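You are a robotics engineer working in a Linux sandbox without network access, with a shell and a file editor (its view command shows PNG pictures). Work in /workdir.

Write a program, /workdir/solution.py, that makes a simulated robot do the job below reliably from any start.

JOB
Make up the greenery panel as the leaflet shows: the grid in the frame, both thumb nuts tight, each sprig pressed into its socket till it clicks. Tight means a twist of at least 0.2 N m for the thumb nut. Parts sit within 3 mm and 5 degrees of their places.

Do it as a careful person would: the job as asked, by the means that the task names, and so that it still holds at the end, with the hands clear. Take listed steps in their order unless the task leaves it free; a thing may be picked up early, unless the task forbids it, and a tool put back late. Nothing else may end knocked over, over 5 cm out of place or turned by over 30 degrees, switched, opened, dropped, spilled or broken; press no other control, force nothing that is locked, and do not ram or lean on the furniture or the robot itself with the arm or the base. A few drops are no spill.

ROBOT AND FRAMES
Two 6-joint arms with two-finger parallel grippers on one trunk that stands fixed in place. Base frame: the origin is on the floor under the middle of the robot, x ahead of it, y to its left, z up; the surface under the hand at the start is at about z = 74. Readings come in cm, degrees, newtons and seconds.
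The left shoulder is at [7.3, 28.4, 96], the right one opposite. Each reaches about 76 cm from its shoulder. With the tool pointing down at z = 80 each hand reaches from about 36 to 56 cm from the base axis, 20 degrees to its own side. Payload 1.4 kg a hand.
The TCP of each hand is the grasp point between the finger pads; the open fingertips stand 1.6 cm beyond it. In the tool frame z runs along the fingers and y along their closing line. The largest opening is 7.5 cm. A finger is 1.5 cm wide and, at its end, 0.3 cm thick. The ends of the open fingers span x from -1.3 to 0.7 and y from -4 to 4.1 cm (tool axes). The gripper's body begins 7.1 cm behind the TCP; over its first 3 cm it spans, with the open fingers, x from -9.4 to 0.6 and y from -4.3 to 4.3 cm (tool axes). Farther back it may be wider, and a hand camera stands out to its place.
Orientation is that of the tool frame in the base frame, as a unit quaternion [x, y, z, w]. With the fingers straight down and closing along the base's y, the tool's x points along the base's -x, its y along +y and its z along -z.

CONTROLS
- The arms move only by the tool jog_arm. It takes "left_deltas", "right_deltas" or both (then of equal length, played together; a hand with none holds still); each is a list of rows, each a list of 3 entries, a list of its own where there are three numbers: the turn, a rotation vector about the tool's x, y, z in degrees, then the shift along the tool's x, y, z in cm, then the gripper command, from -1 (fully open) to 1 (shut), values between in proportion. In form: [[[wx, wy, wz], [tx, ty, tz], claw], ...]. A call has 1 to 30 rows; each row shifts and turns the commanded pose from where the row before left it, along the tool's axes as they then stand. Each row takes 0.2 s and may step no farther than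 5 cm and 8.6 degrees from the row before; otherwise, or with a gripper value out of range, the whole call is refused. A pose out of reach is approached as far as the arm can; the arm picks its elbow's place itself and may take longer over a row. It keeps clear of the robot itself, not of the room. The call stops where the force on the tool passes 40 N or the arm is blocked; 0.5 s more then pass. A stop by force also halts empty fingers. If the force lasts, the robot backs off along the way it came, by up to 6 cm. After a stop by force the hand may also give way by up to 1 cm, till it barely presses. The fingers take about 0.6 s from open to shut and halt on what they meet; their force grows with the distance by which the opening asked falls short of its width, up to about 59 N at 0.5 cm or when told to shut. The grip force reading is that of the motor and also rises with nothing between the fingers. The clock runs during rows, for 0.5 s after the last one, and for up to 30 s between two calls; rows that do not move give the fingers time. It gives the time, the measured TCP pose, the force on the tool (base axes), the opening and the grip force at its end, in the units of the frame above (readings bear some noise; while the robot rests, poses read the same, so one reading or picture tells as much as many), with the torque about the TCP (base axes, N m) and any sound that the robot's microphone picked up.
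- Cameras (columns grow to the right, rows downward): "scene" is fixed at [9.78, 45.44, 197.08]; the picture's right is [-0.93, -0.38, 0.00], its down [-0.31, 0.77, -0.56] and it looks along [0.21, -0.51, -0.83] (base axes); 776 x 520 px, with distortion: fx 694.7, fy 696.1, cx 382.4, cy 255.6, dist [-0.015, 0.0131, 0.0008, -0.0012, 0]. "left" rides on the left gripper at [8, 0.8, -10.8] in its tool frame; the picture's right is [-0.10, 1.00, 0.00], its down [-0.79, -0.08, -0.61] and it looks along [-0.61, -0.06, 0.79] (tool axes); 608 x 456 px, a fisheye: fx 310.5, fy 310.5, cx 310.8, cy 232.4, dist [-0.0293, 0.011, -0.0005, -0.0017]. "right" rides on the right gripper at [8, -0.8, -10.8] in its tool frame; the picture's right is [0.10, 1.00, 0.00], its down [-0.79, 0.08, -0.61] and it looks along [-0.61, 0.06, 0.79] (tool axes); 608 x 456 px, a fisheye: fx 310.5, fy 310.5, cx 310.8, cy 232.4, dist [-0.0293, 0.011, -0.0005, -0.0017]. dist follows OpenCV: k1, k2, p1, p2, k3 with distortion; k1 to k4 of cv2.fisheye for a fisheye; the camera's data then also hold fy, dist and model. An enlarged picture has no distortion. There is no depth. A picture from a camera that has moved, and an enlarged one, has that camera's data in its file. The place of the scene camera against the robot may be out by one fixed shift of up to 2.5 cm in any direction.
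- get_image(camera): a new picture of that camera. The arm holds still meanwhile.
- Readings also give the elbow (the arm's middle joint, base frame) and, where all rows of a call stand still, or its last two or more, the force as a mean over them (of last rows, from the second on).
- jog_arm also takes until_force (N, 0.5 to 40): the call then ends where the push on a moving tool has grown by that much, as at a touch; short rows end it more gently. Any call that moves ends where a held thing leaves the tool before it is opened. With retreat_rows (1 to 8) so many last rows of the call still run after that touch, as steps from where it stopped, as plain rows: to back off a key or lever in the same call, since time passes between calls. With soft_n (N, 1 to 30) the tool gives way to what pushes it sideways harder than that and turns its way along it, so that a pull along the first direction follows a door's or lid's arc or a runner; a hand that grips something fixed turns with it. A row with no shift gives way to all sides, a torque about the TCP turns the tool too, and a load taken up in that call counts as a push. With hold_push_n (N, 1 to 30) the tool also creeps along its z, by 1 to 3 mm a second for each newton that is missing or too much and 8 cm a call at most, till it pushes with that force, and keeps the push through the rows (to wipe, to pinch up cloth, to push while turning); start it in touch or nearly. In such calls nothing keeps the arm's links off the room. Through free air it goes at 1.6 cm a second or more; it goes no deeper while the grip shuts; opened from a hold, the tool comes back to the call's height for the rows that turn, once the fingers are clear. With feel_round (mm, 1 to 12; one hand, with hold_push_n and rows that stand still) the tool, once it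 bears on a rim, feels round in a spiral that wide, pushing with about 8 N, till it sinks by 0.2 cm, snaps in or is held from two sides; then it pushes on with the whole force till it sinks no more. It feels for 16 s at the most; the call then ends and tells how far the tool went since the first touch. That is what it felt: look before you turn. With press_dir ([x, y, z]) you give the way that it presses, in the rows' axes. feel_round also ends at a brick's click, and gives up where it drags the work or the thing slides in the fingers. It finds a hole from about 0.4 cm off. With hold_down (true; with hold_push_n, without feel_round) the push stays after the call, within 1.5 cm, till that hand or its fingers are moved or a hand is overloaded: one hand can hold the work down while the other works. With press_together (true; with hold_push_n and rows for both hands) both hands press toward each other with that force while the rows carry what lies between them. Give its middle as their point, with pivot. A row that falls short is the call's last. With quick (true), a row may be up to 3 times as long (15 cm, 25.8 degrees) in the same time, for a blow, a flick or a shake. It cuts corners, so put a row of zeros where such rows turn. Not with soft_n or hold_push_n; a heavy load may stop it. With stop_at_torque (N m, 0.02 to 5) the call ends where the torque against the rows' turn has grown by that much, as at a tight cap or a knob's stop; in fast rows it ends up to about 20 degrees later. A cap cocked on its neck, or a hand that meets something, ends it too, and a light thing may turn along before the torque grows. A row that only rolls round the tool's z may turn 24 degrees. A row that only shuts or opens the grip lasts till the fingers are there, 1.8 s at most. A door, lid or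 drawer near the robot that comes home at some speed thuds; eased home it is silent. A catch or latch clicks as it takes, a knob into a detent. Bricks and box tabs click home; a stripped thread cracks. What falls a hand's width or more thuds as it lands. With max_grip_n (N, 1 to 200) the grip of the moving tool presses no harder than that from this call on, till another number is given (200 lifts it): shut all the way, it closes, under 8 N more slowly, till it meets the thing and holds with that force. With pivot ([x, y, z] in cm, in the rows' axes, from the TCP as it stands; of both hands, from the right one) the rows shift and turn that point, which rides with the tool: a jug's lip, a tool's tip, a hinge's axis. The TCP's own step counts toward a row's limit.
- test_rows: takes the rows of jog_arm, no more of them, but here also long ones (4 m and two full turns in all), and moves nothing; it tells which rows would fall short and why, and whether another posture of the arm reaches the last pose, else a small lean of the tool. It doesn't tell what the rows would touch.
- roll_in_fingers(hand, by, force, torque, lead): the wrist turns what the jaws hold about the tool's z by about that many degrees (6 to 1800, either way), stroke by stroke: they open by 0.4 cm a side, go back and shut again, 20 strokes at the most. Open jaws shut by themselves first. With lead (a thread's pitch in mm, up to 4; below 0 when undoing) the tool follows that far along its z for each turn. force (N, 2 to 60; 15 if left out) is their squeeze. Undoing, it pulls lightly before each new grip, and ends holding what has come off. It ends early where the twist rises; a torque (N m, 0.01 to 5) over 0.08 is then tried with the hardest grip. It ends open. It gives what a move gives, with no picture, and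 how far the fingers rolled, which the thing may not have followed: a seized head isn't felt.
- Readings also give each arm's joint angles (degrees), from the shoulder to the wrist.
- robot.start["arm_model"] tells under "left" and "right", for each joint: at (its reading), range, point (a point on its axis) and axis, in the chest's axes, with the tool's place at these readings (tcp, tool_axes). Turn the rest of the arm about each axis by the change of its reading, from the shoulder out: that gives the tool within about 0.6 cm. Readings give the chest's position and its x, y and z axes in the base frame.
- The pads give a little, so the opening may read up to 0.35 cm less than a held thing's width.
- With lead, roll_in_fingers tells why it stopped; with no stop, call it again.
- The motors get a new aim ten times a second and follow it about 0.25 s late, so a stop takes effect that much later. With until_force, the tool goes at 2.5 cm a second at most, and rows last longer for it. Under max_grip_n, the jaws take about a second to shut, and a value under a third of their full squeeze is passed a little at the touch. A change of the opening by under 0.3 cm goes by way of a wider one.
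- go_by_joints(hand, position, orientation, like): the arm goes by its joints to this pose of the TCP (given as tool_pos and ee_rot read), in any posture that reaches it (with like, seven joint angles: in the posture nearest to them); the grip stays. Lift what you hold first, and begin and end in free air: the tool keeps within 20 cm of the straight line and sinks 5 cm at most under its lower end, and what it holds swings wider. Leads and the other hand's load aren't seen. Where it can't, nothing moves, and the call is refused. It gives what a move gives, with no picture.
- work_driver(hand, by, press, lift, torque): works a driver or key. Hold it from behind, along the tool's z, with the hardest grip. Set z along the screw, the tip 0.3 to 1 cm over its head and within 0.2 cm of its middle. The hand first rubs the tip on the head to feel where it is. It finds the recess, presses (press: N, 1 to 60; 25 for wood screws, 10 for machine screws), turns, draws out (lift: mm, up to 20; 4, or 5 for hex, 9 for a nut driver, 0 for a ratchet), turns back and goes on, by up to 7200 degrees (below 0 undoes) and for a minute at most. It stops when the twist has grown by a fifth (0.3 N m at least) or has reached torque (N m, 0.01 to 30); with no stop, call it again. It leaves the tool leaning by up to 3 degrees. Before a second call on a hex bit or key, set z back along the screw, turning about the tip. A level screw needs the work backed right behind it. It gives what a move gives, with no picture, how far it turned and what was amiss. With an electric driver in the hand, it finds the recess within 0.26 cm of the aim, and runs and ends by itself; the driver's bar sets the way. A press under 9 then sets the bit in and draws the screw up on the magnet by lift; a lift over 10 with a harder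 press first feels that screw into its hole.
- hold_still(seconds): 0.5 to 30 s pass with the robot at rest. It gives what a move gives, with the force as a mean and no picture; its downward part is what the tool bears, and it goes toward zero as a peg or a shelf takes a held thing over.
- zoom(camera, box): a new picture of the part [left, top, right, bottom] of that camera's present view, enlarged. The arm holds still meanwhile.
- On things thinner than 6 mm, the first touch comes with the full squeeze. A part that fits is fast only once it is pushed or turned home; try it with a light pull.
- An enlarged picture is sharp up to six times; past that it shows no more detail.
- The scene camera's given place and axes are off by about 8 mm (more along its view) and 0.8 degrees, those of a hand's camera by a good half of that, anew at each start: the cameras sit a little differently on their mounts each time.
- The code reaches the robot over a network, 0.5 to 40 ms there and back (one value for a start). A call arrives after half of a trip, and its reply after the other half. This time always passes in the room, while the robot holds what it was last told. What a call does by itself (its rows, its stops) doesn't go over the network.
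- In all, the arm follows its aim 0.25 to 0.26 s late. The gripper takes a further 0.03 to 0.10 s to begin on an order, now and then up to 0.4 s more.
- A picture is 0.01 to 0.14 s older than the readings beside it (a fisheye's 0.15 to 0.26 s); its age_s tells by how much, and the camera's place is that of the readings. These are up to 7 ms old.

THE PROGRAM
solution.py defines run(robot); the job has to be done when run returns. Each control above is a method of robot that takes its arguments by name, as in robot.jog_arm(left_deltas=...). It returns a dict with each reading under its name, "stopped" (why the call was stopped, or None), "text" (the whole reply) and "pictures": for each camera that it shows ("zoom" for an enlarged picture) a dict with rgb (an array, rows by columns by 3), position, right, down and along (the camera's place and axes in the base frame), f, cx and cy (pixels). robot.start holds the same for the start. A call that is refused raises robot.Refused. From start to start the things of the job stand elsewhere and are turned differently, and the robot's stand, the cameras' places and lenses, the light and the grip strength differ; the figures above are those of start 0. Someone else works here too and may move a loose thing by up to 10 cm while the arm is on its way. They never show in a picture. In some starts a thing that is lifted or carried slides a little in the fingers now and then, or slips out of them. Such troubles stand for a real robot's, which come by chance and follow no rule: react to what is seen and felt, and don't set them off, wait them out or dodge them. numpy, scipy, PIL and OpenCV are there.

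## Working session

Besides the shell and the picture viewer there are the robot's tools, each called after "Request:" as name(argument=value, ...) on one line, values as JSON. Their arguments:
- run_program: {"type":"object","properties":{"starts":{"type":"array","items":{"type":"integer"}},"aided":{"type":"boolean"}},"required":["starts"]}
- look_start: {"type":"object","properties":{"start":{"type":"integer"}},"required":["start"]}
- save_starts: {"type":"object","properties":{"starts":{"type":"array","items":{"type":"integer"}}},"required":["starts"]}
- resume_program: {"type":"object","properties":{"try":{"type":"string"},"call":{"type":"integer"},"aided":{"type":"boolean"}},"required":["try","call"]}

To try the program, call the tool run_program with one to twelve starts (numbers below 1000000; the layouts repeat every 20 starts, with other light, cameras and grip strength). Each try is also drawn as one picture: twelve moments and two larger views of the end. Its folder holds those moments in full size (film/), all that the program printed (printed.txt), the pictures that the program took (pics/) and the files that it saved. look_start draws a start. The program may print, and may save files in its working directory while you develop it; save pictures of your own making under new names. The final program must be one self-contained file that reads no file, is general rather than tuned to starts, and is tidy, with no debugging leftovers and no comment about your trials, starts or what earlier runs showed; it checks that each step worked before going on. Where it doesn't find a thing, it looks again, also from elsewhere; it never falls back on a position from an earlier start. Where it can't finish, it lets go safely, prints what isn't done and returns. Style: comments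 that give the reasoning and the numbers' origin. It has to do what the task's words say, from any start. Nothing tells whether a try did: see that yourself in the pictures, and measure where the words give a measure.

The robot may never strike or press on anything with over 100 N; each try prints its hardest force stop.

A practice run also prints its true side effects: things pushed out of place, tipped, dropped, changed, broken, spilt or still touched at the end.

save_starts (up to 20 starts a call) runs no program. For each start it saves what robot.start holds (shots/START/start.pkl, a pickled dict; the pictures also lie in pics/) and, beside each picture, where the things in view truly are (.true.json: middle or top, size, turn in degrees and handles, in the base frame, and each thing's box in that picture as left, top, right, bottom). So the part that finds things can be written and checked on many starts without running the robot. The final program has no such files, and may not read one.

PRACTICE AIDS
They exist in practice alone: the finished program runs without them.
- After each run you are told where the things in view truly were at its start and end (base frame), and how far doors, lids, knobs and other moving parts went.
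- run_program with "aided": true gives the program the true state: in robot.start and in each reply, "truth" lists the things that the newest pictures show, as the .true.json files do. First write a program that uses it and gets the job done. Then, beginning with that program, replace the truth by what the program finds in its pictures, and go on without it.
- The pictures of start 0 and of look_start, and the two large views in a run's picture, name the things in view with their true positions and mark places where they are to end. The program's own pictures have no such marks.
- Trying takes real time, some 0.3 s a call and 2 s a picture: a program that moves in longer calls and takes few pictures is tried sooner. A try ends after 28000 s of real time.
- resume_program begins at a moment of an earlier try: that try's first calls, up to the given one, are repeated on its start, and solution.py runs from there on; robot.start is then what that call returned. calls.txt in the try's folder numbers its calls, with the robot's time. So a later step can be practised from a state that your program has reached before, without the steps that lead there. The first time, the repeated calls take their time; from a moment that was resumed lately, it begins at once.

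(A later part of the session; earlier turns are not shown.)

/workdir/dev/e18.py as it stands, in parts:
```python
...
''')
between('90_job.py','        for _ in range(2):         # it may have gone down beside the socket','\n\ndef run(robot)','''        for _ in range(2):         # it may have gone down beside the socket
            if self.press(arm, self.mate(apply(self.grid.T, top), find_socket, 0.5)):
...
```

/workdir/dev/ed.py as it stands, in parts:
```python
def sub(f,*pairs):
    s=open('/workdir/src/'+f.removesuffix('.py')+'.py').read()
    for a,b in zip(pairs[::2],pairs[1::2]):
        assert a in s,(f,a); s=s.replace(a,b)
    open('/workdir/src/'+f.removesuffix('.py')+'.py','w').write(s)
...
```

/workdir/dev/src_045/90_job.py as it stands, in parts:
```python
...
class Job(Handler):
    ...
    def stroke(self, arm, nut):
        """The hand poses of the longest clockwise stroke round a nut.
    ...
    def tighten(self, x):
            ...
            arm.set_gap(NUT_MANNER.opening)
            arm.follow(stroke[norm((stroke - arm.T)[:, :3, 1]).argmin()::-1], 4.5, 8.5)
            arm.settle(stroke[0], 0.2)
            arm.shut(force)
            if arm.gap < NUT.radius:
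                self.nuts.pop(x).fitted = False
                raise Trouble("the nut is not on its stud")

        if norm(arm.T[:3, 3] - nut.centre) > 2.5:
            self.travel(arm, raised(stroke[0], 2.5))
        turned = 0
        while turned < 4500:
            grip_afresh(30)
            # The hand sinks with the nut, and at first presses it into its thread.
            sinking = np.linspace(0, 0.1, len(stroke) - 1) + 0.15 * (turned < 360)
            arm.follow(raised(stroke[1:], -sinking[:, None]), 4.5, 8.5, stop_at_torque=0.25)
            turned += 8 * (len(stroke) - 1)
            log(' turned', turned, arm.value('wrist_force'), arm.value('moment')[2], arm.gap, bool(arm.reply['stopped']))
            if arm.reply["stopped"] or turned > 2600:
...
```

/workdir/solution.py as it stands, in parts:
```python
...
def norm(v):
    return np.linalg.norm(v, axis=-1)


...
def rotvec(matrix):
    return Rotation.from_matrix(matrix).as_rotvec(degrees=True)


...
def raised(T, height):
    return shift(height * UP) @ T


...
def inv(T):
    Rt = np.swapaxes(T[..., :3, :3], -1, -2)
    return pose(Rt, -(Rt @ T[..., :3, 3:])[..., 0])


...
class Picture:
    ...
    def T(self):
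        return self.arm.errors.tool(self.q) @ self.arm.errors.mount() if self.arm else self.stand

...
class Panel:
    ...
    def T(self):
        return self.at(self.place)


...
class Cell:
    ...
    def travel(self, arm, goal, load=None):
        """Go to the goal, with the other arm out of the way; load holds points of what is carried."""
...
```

```bash
cd /workdir; cat src/80_cell.py; grep -E "^ ?(35[0-9]|36[0-9]) " runs/045_start134/trace.txt | cut -c1-230; echo;  grep -E "^ ?(50[0-9]|51[0-5]) " runs/045_start135/trace.txt | cut -c1-230
```

```text
# ---------------------------------------------------------------------------
# The work cell: looking round, choosing grips and travelling
# ---------------------------------------------------------------------------

# Where the hands look from: azimuth, radius, height, heading and lean, for the right arm; the
# left one mirrors them. The far ones pass over the leaflets. The last is the place of rest.
LOOKOUTS = [(50, 22, 96, -20, 0), (45, 36, 104, 25, 25), (20, 36, 104, -30, 20), (0, 22, 96, 25, 0),
            (-15, 37, 104, 20, 28), (-40, 34, 104, -10, 15), (-35, 22, 96, -15, 0)]
HEADINGS = np.arange(-180.0, 180.0, 10.0)


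class Cell:
    def __init__(self, robot):
        self.robot = robot
        self.arms = [Arm(robot, hand) for hand in SIDE]
        self.calibration = Calibration(self.arms)
        self.frame = self.grid = self.loose_grid = self.room = self.busy = None
        self.things, self.sockets, self.blocked, self.tours = [], [], [], 0

    @property
    def planted(self):
        return [thing for thing in self.things if thing.fitted and thing.kind != NUT]

    def twins(self, thing):
        """The fitted things that could be mistaken for it."""
        return [other for other in self.things
                if other.fitted and other is not thing and other.kind.colour == thing.kind.colour]

    # -- Looking round ------------------------------------------------------

    def lookout(self, arm, azimuth, radius, z, heading, lean):
        return arm.station(SIDE[arm.hand] * azimuth, radius, z, SIDE[arm.hand] * heading, lean)

    def tour(self, arm):
        """A picture from each lookout. The hand is turned a little differently on each tour."""
        pics, self.tours = [], self.tours + 1
        for azimuth, radius, z, heading, lean in LOOKOUTS:
            goal = self.lookout(arm, azimuth, radius, z, heading + 20 * sind(50 * max(self.tours - 2, 0)), lean)
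            arm.follow(arm.reachable(arm.sweep(arm.T, goal)), 4.5, 8.5)
            arm.pause()
            pics.append(arm.look())
        return pics

    def survey(self):
        """Look over the table, calibrate cameras and arms, and note where everything stands."""
        pics, self.calibration = [], Calibration(self.arms)
        for arm in sorted(self.arms, key=lambda arm: abs(arm.T[1, 3])):     # the one in the middle makes way
            own = self.tour(arm)
            arm.errors.mount_at_tips = find_mount(arm.hand, own)
            pics += own
        self.grid, self.frame = (self.find_panel(pics, shape) for shape in (Grid, Frame))
        self.calibration.solve()
        self.calibration = Calibration(self.arms)      # once more, now that the cameras are known better
        for panel, pic in itertools.product((self.grid, self.frame), pics):
            self.sight(pic, panel)
        self.calibration.solve()
        self.things = [Thing(kind, place) for kind in (NUT, *PLANTING)
                       for score, place in find_heads(pics, kind)[:kind.count] if score > LIKELY]
        log_heads(pics)
        self.room, self.loose_grid = Room(pics, self.things, self.frame.T), self.grid.T

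    def find_panel(self, pics, shape):
        fits = list(filter(None, (seek_panel(pic, shape, [match_from_above(pic, shape, TABLE)]) for pic in pics)))
        if not fits:
            raise Trouble(f"the {shape.__name__.lower()} is nowhere to be seen")
        panel = Panel(shape, max(fits, key=lambda fit: fit.count * fit.support).T, TABLE)
        for pic in pics:
            fit = seek_panel(pic, shape, [match_from_above(pic, shape, TABLE, panel.T)])
            if fit:
                self.sight(pic, panel, fit.T)
        return panel

    def sight(self, pic, panel, guess=None):
        guess = panel.T if guess is None else guess
        fit = fit_panel(pic, panel.shape, guess, (0.8, 0.5, 0.3, 0.2)) or fit_panel(pic, panel.shape, guess)
        if fit:
            self.calibration.add(pic, panel, fit)
        return fit

    def calibrate(self, pics, panel):
        for pic in pics:
            fit = self.sight(pic, panel)
            log('study', fit and fit.support, fit and fit.x)
            if fit:
                self.calibration.solve()

    def views(self, arm, target, distance, count, leans=(-15, 0, 15, 30, 45)):
        """Pictures of a point from count sides, as different as the arm can manage."""
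        arm.set_gap(FULL_GAP)
        R = hand_axes(*lattice(HEADINGS, leans).T)
        for away in distance * np.array([1, 1.25, 1.5]):     # from farther off, a far point has more sides in reach
            # The fingers hide the picture's lower half, so the point is put 18 degrees above its middle.
            poses = pose(R, target - R @ apply(arm.errors.mount(), away * np.array([0, -sind(18), cosd(18)])))
            cost = self.cost(arm, raised(poses, -2), FULL_GAP)
            poses = poses[cost < min(cost.min() + 1, 10)]
            shown = 1.05 - self.hidden(arm, poses, target, 4)
            if shown.sum() >= 6:
                break
        novelty = 10 - norm((poses - arm.T)[:, :3, :3]).sum(1)     # the first view is the nearest
        for taken in range(count if len(poses) else 0):
            T = poses[np.argmax(novelty * shown)]
            novelty = np.minimum(norm((poses - T)[:, :3, :3]) @ [1, 0, 2], novelty if taken else np.inf)
            self.travel(arm, T)
            yield arm.look()

    def hidden(self, arm, poses, target, width=0.1):
        """For each pose, the share of a target of this width that things hide from the hand's camera."""
        line = np.linspace(poses[..., :3, :] @ arm.errors.mount()[:, 3], target, 20)[:-3]
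        hidden = self.room.distance(line) < 0.3
        for thing in self.things:
            if norm((thing.centre - target)[:2]) > 1:
                hidden = np.maximum(hidden, above(thing.kind.radius + 0.8, norm(line - thing.centre), width))
        return hidden.max(0)

    def look_round(self):
        """New pictures of the whole table from both arms."""
        pics = []
        for arm in self.arms:
            arm.set_gap(FULL_GAP)
            self.travel(arm, self.lookout(arm, *LOOKOUTS[0]))
            pics += self.tour(arm)
        return pics

    # -- Choosing poses and travelling --------------------------------------

    def clearance(self, arm, poses, gap, ignore=None):
        """The least distance between the hand and anything else, for each pose."""
        points, room = hand_points(arm.hand, gap)
        points = apply(poses, points)
        distance = np.minimum(self.room.distance(points), points[..., 2] - TABLE + 0.4)
        for centre, radius in sum((thing.balls() for thing in self.things if thing is not ignore), self.sockets):
            offset = points - centre
            offset[..., 2] = np.maximum(offset[..., 2], 0)     # the hand comes and goes from above
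            distance = np.minimum(distance, norm(offset) - radius)
        return (distance - room).min(-1)

    def cost(self, arm, poses, gap, ignore=None):
        """0 for a pose that is easy to reach and well clear of all things; about 10 where it would touch."""
        margin = arm.margin(poses)
        cost, able = np.full(margin.shape, np.inf), margin > 0
        if able.any():
            lack = np.maximum(1.0 - self.clearance(arm, poses[able], gap, ignore), 0)
            cost[able] = 10 * lack ** 2 + 30 * np.maximum(lack - 1, 0) + 4 * np.maximum(1 - margin[able] / 15, 0) ** 2
        for T in self.blocked:     # these poses have failed before
            cost += 10 * np.maximum(1 - norm(norm((poses - T) * [1, 1, 1, 0.1])), 0)
        return cost

    def travel(self, arm, goal, load=None):
        """Go to the goal, with the other arm out of the way; load holds points of what is carried."""
        if self.busy not in (None, arm):
            self.rest(self.busy)
        self.busy = arm
        for _ in range(2):         # an arm that only fell short may get there from a little farther in
            stopped = arm.follow(self.route(arm, goal, load), 4.0)["stopped"] or arm.pause()["stopped"]
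            if not stopped and arm.is_at(goal):
                return
            log('SHORT', goal[:3, 3], arm.T[:3, 3], arm.q, inverse(arm.hand, goal))
            arm.shy()
            if stopped:
                break
        self.blocked.append(goal)
        raise Trouble(f"the {arm.hand} hand did not get to its place")

    def route(self, arm, goal, load):
        """Poses that lead up, 1.5 cm or more over all that stands on the way, and down to the goal."""
        start = arm.T
        path = np.concatenate([[start], arm.sweep(start, goal), [goal]])
        points, room = hand_points(arm.hand, arm.gap)
        for spread in (5, 1, 1, 1, 1):     # keeping within reach moves the hand over other things
            at = apply(path, points)
            lift = (np.maximum(self.skyline(at, room) - at[..., 2], -0.5 - self.room.distance(at)) + room).max(1)
            if load is not None:
                at = apply(path, load)
                lift = np.maximum(lift, (self.skyline(at, 0.5) - at[..., 2]).max(1))
            path[:, 2, 3] = np.maximum(path[:, 2, 3], ndimage.maximum_filter1d(path[:, 2, 3] + lift + 1.5, spread))
            path = arm.reachable(path)
        rise, fall = np.minimum((path[[0, -1]] - [start, goal])[:, 2, 3], 3)
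        log_path(self, arm, path)
        return [raised(start, rise), *path, *(raised(goal, share * fall) for share in (1, 0.5, 0.2, 0))]

    def skyline(self, points, room):
        """The height of whatever stands near each point."""
        tops = self.room.top(points)
        for thing in self.things:
            for centre, radius in thing.balls():
                tops = np.maximum(tops, (norm(points[..., :2] - centre[:2]) < radius + room + 2) * (centre[2] + radius))
        return np.maximum(tops, TABLE + STUD_TOP)

    def rest(self, arm):
        self.travel(arm, self.lookout(arm, *LOOKOUTS[-1]))
        self.busy = None


350 579.6 r 1 [-0.13  1.16 -0.12] [-0.54  0.18  0.27] -> [48.72, -18.66, 79.62] [-2.4, -1.7, -0.1] [0.0, 0.05, -0.02] 2.26 False False
351 580.3 r 1 [-0.17  0.1   0.27] [-0.12 -0.    0.11] -> [48.79, -18.6, 79.47] [0.6, -0.4, 0.8] [0.01, 0.02, 0.0] 2.26 False False
352 581.1 r 1 [-0.24 -0.01  0.2 ] [-0.1   0.05  0.13] -> [48.84, -18.62, 79.33] [-2.6, -2.4, -0.1] [-0.02, 0.02, 0.02] 2.26 False False
353 581.8 r 1 [ 0.03 -0.11  0.04] [-0.11  0.08  0.12] -> [48.7, -18.61, 79.22] [0.4, 0.2, 0.9] [0.0, 0.03, 0.01] 2.26 False False
354 582.5 r 1 [ 0.05 -0.15  0.14] [-0.1  -0.    0.13] -> [48.68, -18.59, 79.05] [-0.9, -1.2, 0.9] [-0.03, 0.04, 0.06] 2.26 False False
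355 583.3 r 1 [ 0.03 -0.12 -0.27] [-0.09 -0.01  0.13] -> [48.69, -18.83, 78.99] [3.7, 2.3, 0.9] [0.05, 0.02, -0.05] 2.26 False False
356 584.0 r 1 [-0.14 -0.43 -0.01] [-0.2  -0.04  0.05] -> [48.68, -18.75, 78.94] [0.5, -0.2, 1.2] [0.0, 0.0, -0.04] 2.26 False False
357 584.8 r 1 [-0.08 -0.42  0.11] [-0.16 -0.03  0.07] -> [48.77, -18.68, 78.95] [-2.0, -1.9, 2.7] [-0.02, 0.0, -0.01] 2.26 False False
358 585.5 r 1 [-0.05 -0.21  0.01] [-0.14  0.03  0.1 ] -> [48.78, -18.69, 78.91] [-4.5, -2.6, 3.9] [0.03, 0.01, -0.01] 2.26 False False
359 586.2 r 1 [-0.03 -0.37  0.12] [-0.14  0.07  0.09] -> [48.78, -18.75, 78.92] [3.5, 3.5, 3.4] [0.0, 0.01, 0.0] 2.26 False False
360 587.0 r 1 [-0.05 -0.53  0.07] [-0.18  0.02  0.06] -> [48.74, -18.75, 78.9] [3.0, 2.1, 3.0] [-0.01, 0.0, -0.01] 2.26 False False
361 587.7 r 1 [-0.3  -0.48  0.03] [-0.17  0.01  0.07] -> [48.71, -18.7, 78.85] [-3.7, -3.7, 2.9] [-0.07, -0.04, 0.01] 2.26 False False
362 588.4 r 1 [-0.11 -0.36  0.04] [-0.13  0.01  0.1 ] -> [48.72, -18.71, 78.8] [-2.8, -3.4, 3.8] [-0.08, 0.0, 0.03] 2.26 False False
363 589.2 r 1 [ 0.1  -0.26  0.01] [-0.14  0.    0.09] -> [48.73, -18.69, 78.77] [-2.7, -2.6, 5.9] [-0.05, 0.01, 0.01] 2.26 False False
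364 589.9 r 1 [ 0.09 -0.24  0.06] [-0.14  0.01  0.09] -> [48.72, -18.69, 78.74] [0.6, -1.0, 6.5] [-0.02, -0.02, 0.0] 2.26 False False
365 590.6 r 1 [-0.2  -0.33  0.17] [-0.14  0.    0.09] -> [48.76, -18.75, 78.71] [2.1, 2.2, 7.2] [-0.02, -0.02, -0.02] 2.26 False False
366 591.4 r 1 [0. 0. 0.] [-0.  0. -0.] -> [48.75, -18.76, 78.7] [1.3, 1.2, 6.6] [-0.01, 0.0, 0.02] 2.26 False False
367 592.3 r 1 [0. 0. 0.] [0. 0. 0.] -> [48.57, -18.04, 77.53] [-1.6, -1.0, 0.9] [-0.05, 0.0, 0.03] 3.66 False False
368 593.1 r 1 [0. 0. 0.] [-0.  0. -0.] -> [48.56, -18.03, 77.52] [-0.8, -0.2, 1.2] [-0.05, 0.01, 0.01] 3.66 False False
369 595.6 r 9 [ -6.51 -47.06 -20.98] [ 1.69 -0.47 -0.55] -> [49.13, -19.41, 78.32] [-1.4, 0.8, 0.8] [0.0, -0.05, -0.01] 3.66 False False

500 824.4 r 1 [-0.24  1.77  0.18] [0.39 0.06 0.51] -> [37.9, -38.7, 80.41] [-1.1, -0.3, -3.1] [-0.05, -0.07, -0.01] 2.26 False False
501 825.1 r 1 [ 0.07  0.16 -0.13] [ 0.13 -0.01  0.09] -> [37.99, -38.69, 80.4] [-0.5, -0.1, 0.4] [0.02, -0.01, -0.01] 2.26 False False
502 825.9 r 1 [-0.03  0.07 -0.08] [ 0.16 -0.05  0.06] -> [37.76, -38.64, 80.03] [-0.9, -0.5, 1.4] [0.0, 0.06, 0.01] 2.26 False False
503 826.6 r 1 [-0.05 -0.16  0.04] [0.08 0.02 0.16] -> [37.83, -38.72, 79.91] [0.1, 0.1, 1.7] [-0.02, 0.09, -0.04] 2.26 False False
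504 827.3 r 1 [-0.15 -0.24  0.04] [0.12 0.03 0.11] -> [37.97, -38.71, 79.81] [0.8, 0.3, 1.3] [0.04, 0.06, 0.01] 2.26 False False
505 828.0 r 1 [0.15 0.19 0.15] [ 0.16 -0.03  0.06] -> [38.02, -38.75, 79.79] [-0.2, 1.2, 2.5] [-0.01, 0.08, 0.01] 2.26 False False
506 828.8 r 1 [0.18 0.15 0.06] [ 0.18 -0.04  0.03] -> [38.15, -38.77, 79.76] [-3.2, -0.2, 3.5] [0.01, 0.07, -0.02] 2.26 False False
507 829.5 r 1 [-0.02  0.38 -0.12] [ 0.23 -0.08 -0.04] -> [38.15, -38.78, 79.73] [-2.6, 1.3, 7.5] [0.03, 0.11, 0.04] 2.26 False False
508 852.4 r 2 [0. 0. 0.] [0. 0. 0.] -> [37.71, -38.3, 79.22] [4.2, -2.5, 0.9] [-0.06, -0.04, -0.04] 2.26 False False
509 853.1 r 1 [-0.  0.  0.] [-0.  0. -0.] -> [37.71, -38.3, 79.22] [3.9, -2.5, 0.9] [-0.06, 0.0, -0.02] 2.26 False False
510 854.8 r 1 [0. 0. 0.] [0. 0. 0.] -> [37.8, -38.34, 79.29] [0.7, -0.3, -0.4] [-0.02, 0.05, -0.01] 3.57 False False
511 855.5 r 1 [-0.  0.  0.] [-0.  0. -0.] -> [37.79, -38.34, 79.29] [0.3, 0.1, -0.7] [0.02, -0.03, -0.03] 3.57 False False
512 860.5 r 22 [ -27.36   45.25 -132.3 ] [-0.97 -1.13  1.47] -> [38.12, -39.69, 77.63] [-0.2, -0.7, 0.4] [-0.02, 0.02, 0.01] 3.57 False False
513 861.7 r 3 [-0.31 -0.02 -0.25] [ 0.14 -1.   -1.05] -> [38.97, -40.06, 78.81] [-1.0, -0.1, -0.5] [0.0, 0.0, -0.04] 3.57 False False
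514 863.9 r 2 [0. 0. 0.] [0. 0. 0.] -> [38.9, -40.06, 78.76] [-0.4, -0.1, 0.2] [-0.02, -0.02, 0.02] 0.0 False False
515 864.8 r 1 [0. 0. 0.] [0. 0. 0.] -> [38.9, -40.06, 78.76] [0.4, 0.6, -0.1] [-0.01, 0.01, 0.0] 2.99 False False
```

```bash
cd /workdir/dev; cat > e33.py <<'EOF'
from ed import *
sub('90_job.py', '''        if norm(arm.T[:3, 3] - nut.centre) > 2.5:
            self.travel(arm, raised(stroke[0], 2.5))
''', '''        # In a wide turn the fingers stray by up to 1.5 cm, so that is made above the nut.
        if norm(arm.T[:3, 3] - nut.centre) > 2.5 or norm(rotvec((inv(arm.T) @ stroke)[:, :3, :3])).min() > 30:
            self.travel(arm, raised(stroke[0], 2.5))
''')
EOF
cat ed.py | head -20; python3 e33.py; python3 final.py; cp ../solution.py final_046.py; ./build.sh "STEP_CALLS=700"; tail -5 ../solution.py
```

```text
def sub(f,*pairs):
    s=open('/workdir/src/'+f.removesuffix('.py')+'.py').read()
    for a,b in zip(pairs[::2],pairs[1::2]):
        assert a in s,(f,a); s=s.replace(a,b)
    open('/workdir/src/'+f.removesuffix('.py')+'.py','w').write(s)
def between(f,a,b,new):
    s=open('/workdir/src/'+f.removesuffix('.py')+'.py').read(); i=s.index(a); j=s.index(b,i) if b else len(s)
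    open('/workdir/src/'+f.removesuffix('.py')+'.py','w').write(s[:i]+new+s[j:])
unused arg find_stud _
2328 lines
            arm.move(raised(T, 0.4))
            if how and arm.pops: arm.move(raised(T, 1.8)); arm.move_by([how, how, 0])
        return ok
    Job.attempt, Job.press = my_attempt, my_press
STEP_CALLS=700
```

Request:
run_program(starts=[150,151,152,153,154,155,156,157,158,159])

```text
start 150: the program ran to its end; ended at 1183 s after 772 calls; force stops 0; side effects: none; picture: runs/046_start150/film.png
truly, at the start (base frame, cm): lattice grid middle [43.7, 23.2, 74.9], turned 128.0 degrees; thumb nut middle [36.0, -13.5, 75.0], turned -134.0 degrees; thumb nut middle [31.0, 1.2, 75.0], turned 153.0 degrees; boxwood sprig middle [37.1, -36.3, 77.1], turned -90.0 degrees; purple flower sprig middle [31.5, -23.3, 76.7], turned 9.0 degrees; yellow grass sprig middle [43.4, -44.7, 76.7], turned -101.0 degrees; boxwood sprig middle [53.3, -36.3, 77.1], turned -90.0 degrees; yellow grass sprig middle [50.9, -26.0, 76.0], turned 68.0 degrees; white flower sprig middle [42.5, -29.7, 77.1], turned -90.0 degrees; yellow grass sprig middle [58.7, -29.7, 77.1], turned -90.0 degrees; boxwood sprig middle [27.5, -30.9, 76.7], turned -120.0 degrees; yellow grass sprig middle [42.5, -36.3, 77.1], turned -90.0 degrees; purple flower sprig middle [55.0, -43.5, 76.7], turned 142.0 degrees; boxwood sprig middle [65.1, -34.3, 76.7], turned -109.0 degrees; sprig holder middle [45.2, -33.0, 74.8], turned -90.0 degrees; wall frame middle [49.2, -8.0, 75.3], turned -90.0 degrees
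truly, at the end (base frame, cm): lattice grid middle [49.2, -8.0, 75.8], turned 91.0 degrees; thumb nut middle [49.3, -19.2, 76.7], turned -121.0 degrees; thumb nut middle [49.1, 3.2, 76.7], turned -142.0 degrees; boxwood sprig middle [43.5, -18.2, 78.3], turned 70.0 degrees; purple flower sprig middle [55.1, -4.5, 78.3], turned 78.0 degrees; yellow grass sprig middle [55.2, -11.3, 78.3], turned 29.0 degrees; yellow grass sprig middle [43.3, -4.6, 78.3], turned -15.0 degrees; white flower sprig middle [49.2, -8.0, 78.3], turned -109.0 degrees; yellow grass sprig middle [49.3, -14.8, 78.3], turned -60.0 degrees; boxwood sprig middle [55.3, -18.1, 78.3], turned -21.0 degrees; yellow grass sprig middle [49.2, -1.2, 78.3], turned -69.0 degrees; purple flower sprig middle [43.4, -11.4, 78.3], turned -79.0 degrees; boxwood sprig middle [55.0, 2.3, 78.3], turned -20.0 degrees; purple tier middle [35.7, -55.0, 76.5], turned -90.0 degrees; brown box lid flap middle [42.2, 45.0, 74.1], turned to 0.0 degrees (shut 90.0, open 0.0); brown box lid middle [42.2, 55.2, 74.1], turned to 0.0 degrees (shut 90.0, open 0.0)
truly, parts that move: brown box lid flap turns from 90 (shut) to 0 (open) degrees: 0 at the start, 0 to 0 on the way, 0 at the end; brown box right lid wing turns from 90 (shut) to 0 (open) degrees: 0 at the start, 0 to 0 on the way, 0 at the end; brown box lid turns from 90 (shut) to 0 (open) degrees: 0 at the start, 0 to 0 on the way, 0 at the end
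The panel is made up.

start 151: the program ran to its end; ended at 1292 s after 850 calls; force stops 0; side effects: none; picture: runs/046_start151/film.png
truly, at the start (base frame, cm): lattice grid middle [45.6, 4.1, 74.9], turned 134.0 degrees; thumb nut middle [25.4, -14.1, 75.0], turned -124.0 degrees; thumb nut middle [62.9, -43.4, 75.0], turned 126.0 degrees; boxwood sprig middle [32.1, -58.8, 76.7], turned -109.0 degrees; purple flower sprig middle [61.5, -66.6, 76.7], turned -63.0 degrees; yellow grass sprig middle [32.7, -20.0, 76.7], turned 53.0 degrees; boxwood sprig middle [53.3, -56.3, 77.1], turned -90.0 degrees; yellow grass sprig middle [32.5, -41.2, 76.7], turned -96.0 degrees; white flower sprig middle [54.0, -65.0, 76.7], turned 26.0 degrees; yellow grass sprig middle [65.3, -57.0, 76.7], turned 37.0 degrees; boxwood sprig middle [47.0, -64.4, 76.7], turned -96.0 degrees; yellow grass sprig middle [42.5, -56.3, 77.1], turned -90.0 degrees; purple flower sprig middle [30.1, -28.3, 76.7], turned 74.0 degrees; boxwood sprig middle [39.0, -45.8, 76.2], turned 145.0 degrees; brown box lid flap middle [42.2, 25.0, 74.1], turned to 0.0 degrees (shut 90.0, open 0.0); wall frame middle [49.2, -28.0, 75.3], turned -90.0 degrees
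truly, at the end (base frame, cm): lattice grid middle [49.2, -28.0, 75.8], turned -90.0 degrees; thumb nut middle [49.3, -16.8, 76.7], turned -70.0 degrees; thumb nut middle [49.2, -39.2, 76.7], turned 89.0 degrees; boxwood sprig middle [55.1, -38.2, 78.3], turned -129.0 degrees; purple flower sprig middle [43.3, -31.3, 78.3], turned 36.0 degrees; yellow grass sprig middle [55.1, -31.4, 78.3], turned 122.0 degrees; boxwood sprig middle [43.3, -38.1, 78.3], turned 28.0 degrees; yellow grass sprig middle [49.3, -21.2, 78.3], turned 55.0 degrees; white flower sprig middle [49.2, -28.0, 78.3], turned 36.0 degrees; yellow grass sprig middle [49.2, -34.8, 78.3], turned 108.0 degrees; boxwood sprig middle [55.2, -17.8, 78.3], turned -5.0 degrees; yellow grass sprig middle [43.3, -24.5, 78.3], turned 100.0 degrees; purple flower sprig middle [55.1, -24.6, 78.3], turned 154.0 degrees; boxwood sprig middle [43.4, -17.7, 78.3], turned 116.0 degrees; brown box right back ear middle [31.5, 46.0, 74.1], turned to 0.0 degrees (shut 90.0, open 0.0); brown box right lid wing middle [32.5, 34.9, 74.1], turned to 0.0 degrees (shut 90.0, open 0.0)
truly, parts that move: brown box lid flap turns from 90 (shut) to 0 (open) degrees: 0 at the start, 0 to 0 on the way, 0 at the end; brown box right lid wing turns from 90 (shut) to 0 (open) degrees: 0 at the start, 0 to 0 on the way, 0 at the end; brown box lid turns from 90 (shut) to 0 (open) degrees: 0 at the start, 0 to 0 on the way, 0 at the end; brown box back wall turns from 90 (shut) to 0 (open) degrees: -0 at the start, -0 to -0 on the way, -0 at the end; brown box right side turns from 90 (shut) to 0 (open) degrees: -0 at the start, -0 to -0 on the way, -0 at the end; brown box right back ear turns from 90 (shut) to 0 (open) degrees: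 0 at the start, 0 to 0 on the way, 0 at the end
The panel is made up.

start 152: the program ran to its end; ended at 1142 s after 777 calls; force stops 0; side effects: none; picture: runs/046_start152/film.png
truly, at the start (base frame, cm): lattice grid middle [41.6, 8.6, 74.9], turned -29.0 degrees; thumb nut middle [35.8, -21.7, 75.0], turned -167.0 degrees; thumb nut middle [41.9, -9.6, 75.0], turned -95.0 degrees; boxwood sprig middle [63.9, -42.8, 76.7], turned -23.0 degrees; purple flower sprig middle [30.0, -21.3, 76.7], turned 2.0 degrees; yellow grass sprig middle [25.9, -39.5, 76.7], turned -128.0 degrees; boxwood sprig middle [44.4, -62.7, 76.7], turned 180.0 degrees; yellow grass sprig middle [51.3, -66.0, 76.7], turned 52.0 degrees; white flower sprig middle [62.8, -33.4, 76.7], turned -171.0 degrees; yellow grass sprig middle [32.9, -63.7, 76.7], turned 94.0 degrees; boxwood sprig middle [33.5, -41.9, 76.7], turned -152.0 degrees; yellow grass sprig middle [28.7, -54.7, 76.7], turned -135.0 degrees; purple flower sprig middle [65.5, -64.2, 76.7], turned -155.0 degrees; boxwood sprig middle [68.0, -55.4, 76.7], turned -139.0 degrees; wall frame middle [49.2, -28.0, 75.3], turned -90.0 degrees; brown box lid flap middle [42.2, 25.0, 74.1], turned to 0.0 degrees (shut 90.0, open 0.0)
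truly, at the end (base frame, cm): lattice grid middle [49.2, -28.1, 75.8], turned 90.0 degrees; thumb nut middle [49.1, -39.2, 76.7], turned 164.0 degrees; thumb nut middle [49.3, -16.8, 76.7], turned -21.0 degrees; boxwood sprig middle [43.4, -17.8, 78.3], turned -43.0 degrees; purple flower sprig middle [55.1, -24.7, 78.3], turned 52.0 degrees; yellow grass sprig middle [49.2, -34.9, 78.3], turned -68.0 degrees; boxwood sprig middle [55.1, -38.3, 78.3], turned -61.0 degrees; yellow grass sprig middle [55.1, -31.5, 78.3], turned 91.0 degrees; white flower sprig middle [49.2, -28.1, 78.3], turned 180.0 degrees; yellow grass sprig middle [43.3, -24.6, 78.3], turned -66.0 degrees; boxwood sprig middle [55.2, -17.9, 78.3], turned -43.0 degrees; yellow grass sprig middle [49.3, -21.3, 78.3], turned 45.0 degrees; purple flower sprig middle [43.3, -31.4, 78.3], turned -75.0 degrees; boxwood sprig middle [43.3, -38.2, 78.3], turned -61.0 degrees; brown box right back ear middle [31.5, 46.0, 74.1], turned to 0.0 degrees (shut 90.0, open 0.0); brown box right lid wing middle [32.5, 34.9, 74.1], turned to 0.0 degrees (shut 90.0, open 0.0)
truly, parts that move: brown box lid flap turns from 90 (shut) to 0 (open) degrees: 0 at the start, 0 to 0 on the way, 0 at the end; brown box right lid wing turns from 90 (shut) to 0 (open) degrees: 0 at the start, 0 to 0 on the way, 0 at the end; brown box lid turns from 90 (shut) to 0 (open) degrees: 0 at the start, 0 to 0 on the way, 0 at the end; brown box back wall turns from 90 (shut) to 0 (open) degrees: -0 at the start, -0 to -0 on the way, -0 at the end; brown box right side turns from 90 (shut) to 0 (open) degrees: -0 at the start, -0 to -0 on the way, -0 at the end; brown box right back ear turns from 90 (shut) to 0 (open) degrees: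 0 at the start, 0 to 0 on the way, 0 at the end
The panel is made up.

start 153: the program ran to its end; ended at 1438 s after 1000 calls; force stops 0; side effects: none; picture: runs/046_start153/film.png
truly, at the start (base frame, cm): lattice grid middle [47.9, 8.0, 74.9], turned -5.0 degrees; thumb nut middle [29.4, -30.6, 75.0], turned -27.0 degrees; thumb nut middle [30.3, -7.3, 75.0], turned -119.0 degrees; boxwood sprig middle [32.1, -51.3, 77.1], turned -90.0 degrees; purple flower sprig middle [36.7, -58.4, 76.7], turned -52.0 degrees; yellow grass sprig middle [55.1, -53.6, 76.7], turned -22.0 degrees; boxwood sprig middle [56.1, -44.4, 76.7], turned 102.0 degrees; yellow grass sprig middle [27.5, -58.9, 76.7], turned 57.0 degrees; white flower sprig middle [39.4, -42.1, 76.7], turned -101.0 degrees; yellow grass sprig middle [55.1, -60.7, 76.7], turned 21.0 degrees; boxwood sprig middle [26.4, -22.6, 76.7], turned -55.0 degrees; yellow grass sprig middle [37.5, -51.3, 77.1], turned -90.0 degrees; purple flower sprig middle [30.1, -42.3, 76.7], turned -5.0 degrees; boxwood sprig middle [58.4, -32.7, 76.7], turned 111.0 degrees; purple tier middle [30.7, -70.0, 76.5], turned -90.0 degrees; drawer divider middle [43.2, -70.0, 76.1], turned -90.0 degrees
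truly, at the end (base frame, cm): lattice grid middle [44.3, -22.9, 75.8], turned -91.0 degrees; thumb nut middle [44.1, -34.2, 76.7], turned 30.0 degrees; thumb nut middle [44.3, -11.8, 76.7], turned -63.0 degrees; boxwood sprig middle [38.3, -33.1, 78.3], turned 105.0 degrees; purple flower sprig middle [38.3, -26.3, 78.3], turned 18.0 degrees; yellow grass sprig middle [44.2, -29.7, 78.3], turned 7.0 degrees; boxwood sprig middle [38.5, -12.7, 78.3], turned 53.0 degrees; yellow grass sprig middle [50.1, -26.4, 78.3], turned -173.0 degrees; white flower sprig middle [44.3, -22.9, 78.3], turned 169.0 degrees; yellow grass sprig middle [44.3, -16.1, 78.3], turned -15.0 degrees; boxwood sprig middle [50.1, -33.2, 78.3], turned -114.0 degrees; yellow grass sprig middle [38.4, -19.5, 78.3], turned -100.0 degrees; purple flower sprig middle [50.2, -19.6, 78.3], turned -34.0 degrees; boxwood sprig middle [50.3, -12.8, 78.3], turned 171.0 degrees; brown box right lid wing middle [27.5, 39.9, 74.1], turned to 0.0 degrees (shut 90.0, open 0.0); brown box right back ear middle [26.5, 51.0, 74.1], turned to 0.0 degrees (shut 90.0, open 0.0)
truly, parts that move: brown box lid flap turns from 90 (shut) to 0 (open) degrees: 0 at the start, 0 to 0 on the way, 0 at the end; brown box right lid wing turns from 90 (shut) to 0 (open) degrees: 0 at the start, 0 to 0 on the way, 0 at the end; brown box lid turns from 90 (shut) to 0 (open) degrees: 0 at the start, 0 to 0 on the way, 0 at the end; brown box back wall turns from 90 (shut) to 0 (open) degrees: -0 at the start, -0 to -0 on the way, -0 at the end; brown box right back ear turns from 90 (shut) to 0 (open) degrees: 0 at the start, 0 to 0 on the way, 0 at the end
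yellow sprig 2: the yellow sprig does not click
The panel is made up.

start 154: the program ran to its end; ended at 1818 s after 1211 calls; force stops 0; side effects: sprig white1 is still touched; picture: runs/046_start154/film.png
truly, at the start (base frame, cm): lattice grid middle [46.1, 26.2, 74.9], turned -106.0 degrees; thumb nut middle [30.0, 1.8, 75.0], turned 99.0 degrees; thumb nut middle [34.8, 7.7, 75.0], turned 103.0 degrees; boxwood sprig middle [53.3, -45.2, 76.7], turned -82.0 degrees; purple flower sprig middle [51.7, -26.6, 75.7], turned 117.0 degrees; yellow grass sprig middle [28.2, -22.7, 76.7], turned -20.0 degrees; boxwood sprig middle [61.4, -42.3, 76.7], turned -100.0 degrees; yellow grass sprig middle [44.5, -38.6, 76.7], turned -98.0 degrees; white flower sprig middle [30.8, -44.8, 76.7], turned 70.0 degrees; yellow grass sprig middle [73.9, -34.4, 76.7], turned -168.0 degrees; boxwood sprig middle [31.7, -36.3, 77.1], turned -90.0 degrees; yellow grass sprig middle [44.4, -44.9, 76.7], turned -97.0 degrees; purple flower sprig middle [38.8, -27.1, 76.7], turned -46.0 degrees; boxwood sprig middle [59.9, -27.2, 76.7], turned -50.0 degrees; purple tier middle [35.7, -55.0, 76.5], turned -90.0 degrees; yellow tier middle [35.7, -70.0, 76.5], turned -90.0 degrees
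truly, at the end (base frame, cm): lattice grid middle [49.3, -5.4, 76.3], turned -90.0 degrees; thumb nut middle [49.3, 5.8, 77.7], turned 179.0 degrees; thumb nut middle [49.3, -16.6, 76.8], turned 71.0 degrees; boxwood sprig middle [53.3, -45.2, 76.7], turned -82.0 degrees; purple flower sprig middle [51.7, -26.6, 75.7], turned 117.0 degrees; yellow grass sprig middle [55.2, -8.9, 78.7], turned 70.0 degrees; boxwood sprig middle [61.4, -42.3, 76.7], turned -100.0 degrees; yellow grass sprig middle [49.3, -12.3, 78.6], turned -137.0 degrees; white flower sprig middle [30.3, -8.5, 76.3], turned 51.0 degrees; yellow grass sprig middle [31.4, 15.3, 75.7], turned 84.0 degrees; boxwood sprig middle [31.7, -36.3, 77.1], turned -90.0 degrees; yellow grass sprig middle [49.3, 1.3, 79.2], turned 64.0 degrees; purple flower sprig middle [38.8, -27.1, 76.7], turned -46.0 degrees; boxwood sprig middle [59.9, -27.2, 76.7], turned -50.0 degrees; wall frame middle [49.3, -5.3, 75.9], turned -90.0 degrees; brown box lid flap middle [42.2, 45.0, 74.1], turned to 0.0 degrees (shut 90.0, open 0.0)
truly, parts that move: brown box right lid wing turns from 90 (shut) to 0 (open) degrees: 0 at the start, 0 to 0 on the way, 0 at the end; brown box lid flap turns from 90 (shut) to 0 (open) degrees: 0 at the start, 0 to 0 on the way, 0 at the end
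yellow sprig 4: a yellow sprig slipped out of the fingers
yellow sprig 4: a yellow sprig could not be gripped
yellow sprig 4: the yellow sprig does not click
yellow sprig 4: the white sprig does not click
aborted

start 155: the program ran to its end; ended at 1177 s after 766 calls; force stops 0; side effects: none; picture: runs/046_start155/film.png
truly, at the start (base frame, cm): lattice grid middle [42.5, 7.4, 74.9], turned -88.0 degrees; thumb nut middle [24.4, -31.5, 75.0], turned 4.0 degrees; thumb nut middle [39.4, -9.3, 75.0], turned -143.0 degrees; boxwood sprig middle [33.8, -62.0, 76.7], turned 179.0 degrees; purple flower sprig middle [37.9, -49.7, 77.1], turned -90.0 degrees; yellow grass sprig middle [23.9, -21.1, 76.7], turned -119.0 degrees; boxwood sprig middle [62.1, -49.6, 76.7], turned 94.0 degrees; yellow grass sprig middle [39.9, -64.7, 76.7], turned -2.0 degrees; white flower sprig middle [21.2, -62.9, 76.7], turned -13.0 degrees; yellow grass sprig middle [59.5, -57.8, 76.7], turned -12.0 degrees; boxwood sprig middle [21.7, -56.3, 77.1], turned -90.0 degrees; yellow grass sprig middle [17.5, -48.3, 76.7], turned -150.0 degrees; purple flower sprig middle [27.1, -49.7, 77.1], turned -90.0 degrees; boxwood sprig middle [21.0, -37.6, 76.7], turned 108.0 degrees; wall frame middle [39.2, -28.0, 75.3], turned -90.0 degrees; sprig holder middle [35.2, -53.0, 74.8], turned -90.0 degrees
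truly, at the end (base frame, cm): lattice grid middle [39.1, -27.9, 75.8], turned 90.0 degrees; thumb nut middle [39.1, -16.8, 76.7], turned 99.0 degrees; thumb nut middle [39.1, -39.2, 76.7], turned -153.0 degrees; boxwood sprig middle [45.0, -38.1, 78.3], turned -102.0 degrees; purple flower sprig middle [33.2, -31.3, 78.3], turned -139.0 degrees; yellow grass sprig middle [39.1, -21.1, 78.3], turned 112.0 degrees; boxwood sprig middle [45.1, -17.7, 78.3], turned 94.0 degrees; yellow grass sprig middle [45.0, -31.3, 78.3], turned 77.0 degrees; white flower sprig middle [39.1, -27.9, 78.3], turned 57.0 degrees; yellow grass sprig middle [39.1, -34.7, 78.3], turned 96.0 degrees; boxwood sprig middle [33.3, -17.7, 78.3], turned 21.0 degrees; yellow grass sprig middle [33.2, -24.5, 78.3], turned -110.0 degrees; purple flower sprig middle [45.0, -24.5, 78.3], turned -20.0 degrees; boxwood sprig middle [33.2, -38.1, 78.3], turned -92.0 degrees; brown box right back ear middle [21.5, 46.0, 74.1], turned to 0.0 degrees (shut 90.0, open 0.0); brown box right lid wing middle [22.5, 34.9, 74.1], turned to 0.0 degrees (shut 90.0, open 0.0)
truly, parts that move: brown box lid flap turns from 90 (shut) to 0 (open) degrees: 0 at the start, 0 to 0 on the way, 0 at the end; brown box lid turns from 90 (shut) to 0 (open) degrees: 0 at the start, 0 to 0 on the way, 0 at the end; brown box right lid wing turns from 90 (shut) to 0 (open) degrees: 0 at the start, 0 to 0 on the way, 0 at the end; brown box right back ear turns from 90 (shut) to 0 (open) degrees: 0 at the start, 0 to 0 on the way, 0 at the end; brown box back wall turns from 90 (shut) to 0 (open) degrees: -0 at the start, -0 to -0 on the way, -0 at the end
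The panel is made up.

start 156: the program ran to its end; ended at 1296 s after 887 calls; force stops 0; side effects: none; picture: runs/046_start156/film.png
truly, at the start (base frame, cm): lattice grid middle [52.7, 32.7, 74.9], turned 76.0 degrees; thumb nut middle [31.6, 13.1, 75.0], turned 62.0 degrees; thumb nut middle [31.4, -14.4, 75.0], turned 23.0 degrees; boxwood sprig middle [37.4, -30.5, 77.1], turned -91.0 degrees; purple flower sprig middle [42.9, -24.0, 77.1], turned 111.0 degrees; yellow grass sprig middle [52.6, -38.8, 76.7], turned 43.0 degrees; boxwood sprig middle [53.5, -30.9, 77.1], turned -91.0 degrees; yellow grass sprig middle [67.7, -34.2, 76.7], turned 42.0 degrees; white flower sprig middle [35.8, -19.3, 76.8], turned -100.0 degrees; yellow grass sprig middle [59.1, -24.4, 77.1], turned -91.0 degrees; boxwood sprig middle [44.1, -36.6, 76.7], turned 101.0 degrees; yellow grass sprig middle [35.7, -38.2, 76.7], turned 60.0 degrees; purple flower sprig middle [63.4, -7.0, 76.7], turned -79.0 degrees; boxwood sprig middle [53.7, -24.3, 77.1], turned -91.0 degrees; sprig holder middle [45.5, -27.4, 74.8], turned -91.0 degrees; wall frame middle [49.2, -3.0, 75.3], turned -90.0 degrees
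truly, at the end (base frame, cm): lattice grid middle [49.1, -3.0, 75.8], turned 90.0 degrees; thumb nut middle [49.2, 8.2, 76.7], turned 123.0 degrees; thumb nut middle [49.1, -14.2, 76.7], turned 126.0 degrees; boxwood sprig middle [55.0, -13.2, 78.3], turned 8.0 degrees; purple flower sprig middle [55.0, 0.4, 78.3], turned 72.0 degrees; yellow grass sprig middle [49.2, 3.8, 78.3], turned -177.0 degrees; boxwood sprig middle [43.3, 7.3, 78.3], turned 0.0 degrees; yellow grass sprig middle [43.2, 0.5, 78.3], turned 43.0 degrees; white flower sprig middle [49.1, -3.0, 78.3], turned 41.0 degrees; yellow grass sprig middle [49.1, -9.8, 78.3], turned -12.0 degrees; boxwood sprig middle [55.1, 7.2, 78.3], turned -120.0 degrees; yellow grass sprig middle [55.0, -6.4, 78.3], turned 180.0 degrees; purple flower sprig middle [43.2, -6.3, 78.3], turned -48.0 degrees; boxwood sprig middle [43.2, -13.1, 78.3], turned -22.0 degrees; purple tier middle [35.7, -50.0, 76.5], turned -90.0 degrees; brown box right lid wing middle [32.5, 59.9, 74.1], turned to 0.0 degrees (shut 90.0, open 0.0)
truly, parts that move: brown box lid flap turns from 90 (shut) to 0 (open) degrees: 0 at the start, 0 to 0 on the way, 0 at the end; brown box right lid wing turns from 90 (shut) to 0 (open) degrees: 0 at the start, 0 to 0 on the way, 0 at the end
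The panel is made up.

start 157: the program ran to its end; ended at 1188 s after 793 calls; force stops 0; side effects: none; picture: runs/046_start157/film.png
truly, at the start (base frame, cm): lattice grid middle [41.3, 21.7, 74.9], turned -13.0 degrees; thumb nut middle [57.7, -1.3, 75.0], turned -24.0 degrees; thumb nut middle [28.7, -5.5, 75.0], turned 90.0 degrees; boxwood sprig middle [65.4, -40.0, 76.7], turned 65.0 degrees; purple flower sprig middle [56.2, -33.4, 76.7], turned 0.0 degrees; yellow grass sprig middle [24.6, -31.0, 76.7], turned 27.0 degrees; boxwood sprig middle [48.3, -41.3, 77.1], turned -90.0 degrees; yellow grass sprig middle [28.1, -21.1, 76.7], turned -173.0 degrees; white flower sprig middle [40.2, -31.4, 76.7], turned 0.0 degrees; yellow grass sprig middle [52.1, -49.0, 76.7], turned -147.0 degrees; boxwood sprig middle [24.8, -47.5, 76.7], turned 125.0 degrees; yellow grass sprig middle [34.1, -47.4, 76.7], turned -160.0 degrees; purple flower sprig middle [58.3, -40.3, 76.7], turned 10.0 degrees; boxwood sprig middle [48.3, -34.7, 77.1], turned -90.0 degrees; sprig holder middle [40.2, -38.0, 74.8], turned -90.0 degrees; wall frame middle [44.2, -13.0, 75.3], turned -90.0 degrees
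truly, at the end (base frame, cm): lattice grid middle [44.3, -12.9, 75.8], turned -90.0 degrees; thumb nut middle [44.3, -24.2, 76.7], turned -130.0 degrees; thumb nut middle [44.3, -1.8, 76.7], turned 172.0 degrees; boxwood sprig middle [50.2, -23.2, 78.3], turned 155.0 degrees; purple flower sprig middle [38.4, -16.3, 78.3], turned 21.0 degrees; yellow grass sprig middle [44.3, -6.1, 78.3], turned 157.0 degrees; boxwood sprig middle [38.4, -2.7, 78.3], turned -49.0 degrees; yellow grass sprig middle [50.2, -16.4, 78.3], turned -103.0 degrees; white flower sprig middle [44.3, -12.9, 78.3], turned 90.0 degrees; yellow grass sprig middle [38.4, -9.5, 78.3], turned -66.0 degrees; boxwood sprig middle [50.2, -2.8, 78.3], turned -55.0 degrees; yellow grass sprig middle [44.3, -19.7, 78.3], turned 19.0 degrees; purple flower sprig middle [50.2, -9.6, 78.3], turned 20.0 degrees; boxwood sprig middle [38.4, -23.1, 78.3], turned -170.0 degrees; brown box lid flap middle [37.2, 40.0, 74.1], turned to 0.0 degrees (shut 90.0, open 0.0); brown box lid middle [37.2, 50.2, 74.1], turned to 0.0 degrees (shut 90.0, open 0.0)
truly, parts that move: brown box lid flap turns from 90 (shut) to 0 (open) degrees: 0 at the start, 0 to 0 on the way, 0 at the end; brown box right lid wing turns from 90 (shut) to 0 (open) degrees: 0 at the start, 0 to 0 on the way, 0 at the end; brown box lid turns from 90 (shut) to 0 (open) degrees: 0 at the start, 0 to 0 on the way, 0 at the end
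The panel is made up.

start 158: the program ran to its end; ended at 1203 s after 778 calls; force stops 0; side effects: none; picture: runs/046_start158/film.png
truly, at the start (base frame, cm): lattice grid middle [40.8, 11.7, 74.9], turned 137.0 degrees; thumb nut middle [28.7, -9.3, 75.0], turned -157.0 degrees; thumb nut middle [24.2, -27.4, 75.0], turned -108.0 degrees; boxwood sprig middle [60.6, -58.1, 76.7], turned -112.0 degrees; purple flower sprig middle [33.9, -59.1, 76.7], turned 112.0 degrees; yellow grass sprig middle [26.7, -38.6, 76.7], turned 97.0 degrees; boxwood sprig middle [36.7, -41.7, 76.7], turned 92.0 degrees; yellow grass sprig middle [47.2, -59.2, 76.7], turned 86.0 degrees; white flower sprig middle [23.3, -58.1, 76.7], turned -92.0 degrees; yellow grass sprig middle [29.3, -20.2, 76.7], turned -161.0 degrees; boxwood sprig middle [26.7, -51.3, 77.1], turned -90.0 degrees; yellow grass sprig middle [56.2, -46.9, 76.7], turned -160.0 degrees; purple flower sprig middle [30.5, -31.4, 76.7], turned 90.0 degrees; boxwood sprig middle [48.3, -44.7, 77.1], turned -90.0 degrees; purple tier middle [30.7, -70.0, 76.5], turned -90.0 degrees; yellow tier middle [30.7, -85.0, 76.5], turned -90.0 degrees
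truly, at the end (base frame, cm): lattice grid middle [44.2, -23.0, 75.8], turned 89.0 degrees; thumb nut middle [44.1, -34.2, 76.7], turned -144.0 degrees; thumb nut middle [44.3, -11.8, 76.7], turned -20.0 degrees; boxwood sprig middle [38.2, -33.2, 78.3], turned -22.0 degrees; purple flower sprig middle [38.3, -26.4, 78.3], turned -158.0 degrees; yellow grass sprig middle [50.1, -26.5, 78.3], turned -143.0 degrees; boxwood sprig middle [50.2, -12.9, 78.3], turned 172.0 degrees; yellow grass sprig middle [44.3, -16.2, 78.3], turned -114.0 degrees; white flower sprig middle [44.2, -23.0, 78.3], turned 37.0 degrees; yellow grass sprig middle [38.3, -19.6, 78.3], turned 139.0 degrees; boxwood sprig middle [50.0, -33.3, 78.3], turned 40.0 degrees; yellow grass sprig middle [44.1, -29.8, 78.3], turned -61.0 degrees; purple flower sprig middle [50.1, -19.7, 78.3], turned 31.0 degrees; boxwood sprig middle [38.4, -12.8, 78.3], turned -109.0 degrees; brown box right lid wing middle [27.5, 39.9, 74.1], turned to 0.0 degrees (shut 90.0, open 0.0); brown box right back ear middle [26.5, 51.0, 74.1], turned to 0.0 degrees (shut 90.0, open 0.0)
truly, parts that move: brown box lid flap turns from 90 (shut) to 0 (open) degrees: 0 at the start, 0 to 0 on the way, 0 at the end; brown box right lid wing turns from 90 (shut) to 0 (open) degrees: 0 at the start, 0 to 0 on the way, 0 at the end; brown box lid turns from 90 (shut) to 0 (open) degrees: 0 at the start, 0 to 0 on the way, 0 at the end; brown box back wall turns from 90 (shut) to 0 (open) degrees: -0 at the start, -0 to -0 on the way, -0 at the end; brown box right back ear turns from 90 (shut) to 0 (open) degrees: 0 at the start, 0 to 0 on the way, 0 at the end
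The panel is made up.

start 159: the program ran to its end; ended at 2395 s after 1645 calls; force stops 5, the hardest at 49 N; side effects: box leaflet was pushed out of place; sprig grass3 is still touched; sprig grass4 is still touched; sprig purple2 is still touched; picture: runs/046_start159/film.png
truly, at the start (base frame, cm): lattice grid middle [22.1, 48.7, 74.9], turned 40.0 degrees; thumb nut middle [23.7, 3.9, 75.0], turned 178.0 degrees; thumb nut middle [55.9, -18.3, 75.0], turned -75.0 degrees; boxwood sprig middle [51.9, -13.6, 77.1], turned -45.0 degrees; purple flower sprig middle [54.9, -1.3, 77.1], turned -45.0 degrees; yellow grass sprig middle [35.6, -11.2, 76.7], turned 52.0 degrees; boxwood sprig middle [66.5, -8.5, 76.7], turned 122.0 degrees; yellow grass sprig middle [59.5, -5.9, 77.1], turned -45.0 degrees; white flower sprig middle [74.2, 13.2, 76.7], turned 89.0 degrees; yellow grass sprig middle [40.3, -2.0, 76.7], turned 33.0 degrees; boxwood sprig middle [41.6, -16.1, 76.7], turned -74.0 degrees; yellow grass sprig middle [61.4, -14.2, 76.7], turned 33.0 degrees; purple flower sprig middle [32.2, -0.3, 76.7], turned 176.0 degrees; boxwood sprig middle [73.3, -2.1, 76.7], turned 32.0 degrees; wall frame middle [40.4, 15.0, 75.3], turned -45.0 degrees; leaflet middle [58.3, 38.5, 87.3], turned -38.0 degrees
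truly, at the end (base frame, cm): lattice grid middle [31.8, 63.2, 75.8], turned 143.0 degrees; thumb nut middle [22.8, 69.9, 76.7], turned -159.0 degrees; thumb nut middle [40.7, 56.5, 76.7], turned -86.0 degrees; boxwood sprig middle [20.1, 64.5, 78.3], turned 71.0 degrees; purple flower sprig middle [31.0, 56.4, 78.3], turned -36.0 degrees; yellow grass sprig middle [38.0, 65.9, 78.3], turned 141.0 degrees; boxwood sprig middle [43.5, 61.8, 78.3], turned -180.0 degrees; yellow grass sprig middle [25.5, 60.5, 78.3], turned 32.0 degrees; white flower sprig middle [35.2, 62.2, 77.1], turned -161.0 degrees; yellow grass sprig middle [26.3, 67.2, 78.3], turned -21.0 degrees; boxwood sprig middle [27.1, 74.0, 78.3], turned 85.0 degrees; yellow grass sprig middle [37.2, 59.1, 78.3], turned 102.0 degrees; purple flower sprig middle [32.6, 69.9, 78.3], turned -108.0 degrees; boxwood sprig middle [15.3, 49.0, 76.2], turned 2.0 degrees; wall frame middle [31.8, 63.2, 75.3], turned -37.0 degrees; earphone case middle [3.3, 68.7, 75.2], turned -49.0 degrees
truly, parts that move: brown box lid flap turns from 90 (shut) to 0 (open) degrees: 0 at the start, 0 to 0 on the way, 0 at the end; brown box left lid wing turns from 90 (shut) to 0 (open) degrees: 0 at the start, 0 to 0 on the way, 0 at the end
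boxwood sprig 4: a boxwood sprig slipped out of the fingers
boxwood sprig 4: the boxwood sprig does not click
boxwood sprig 4: the left hand did not get to its place
boxwood sprig 4: a white sprig could not be gripped
aborted
```

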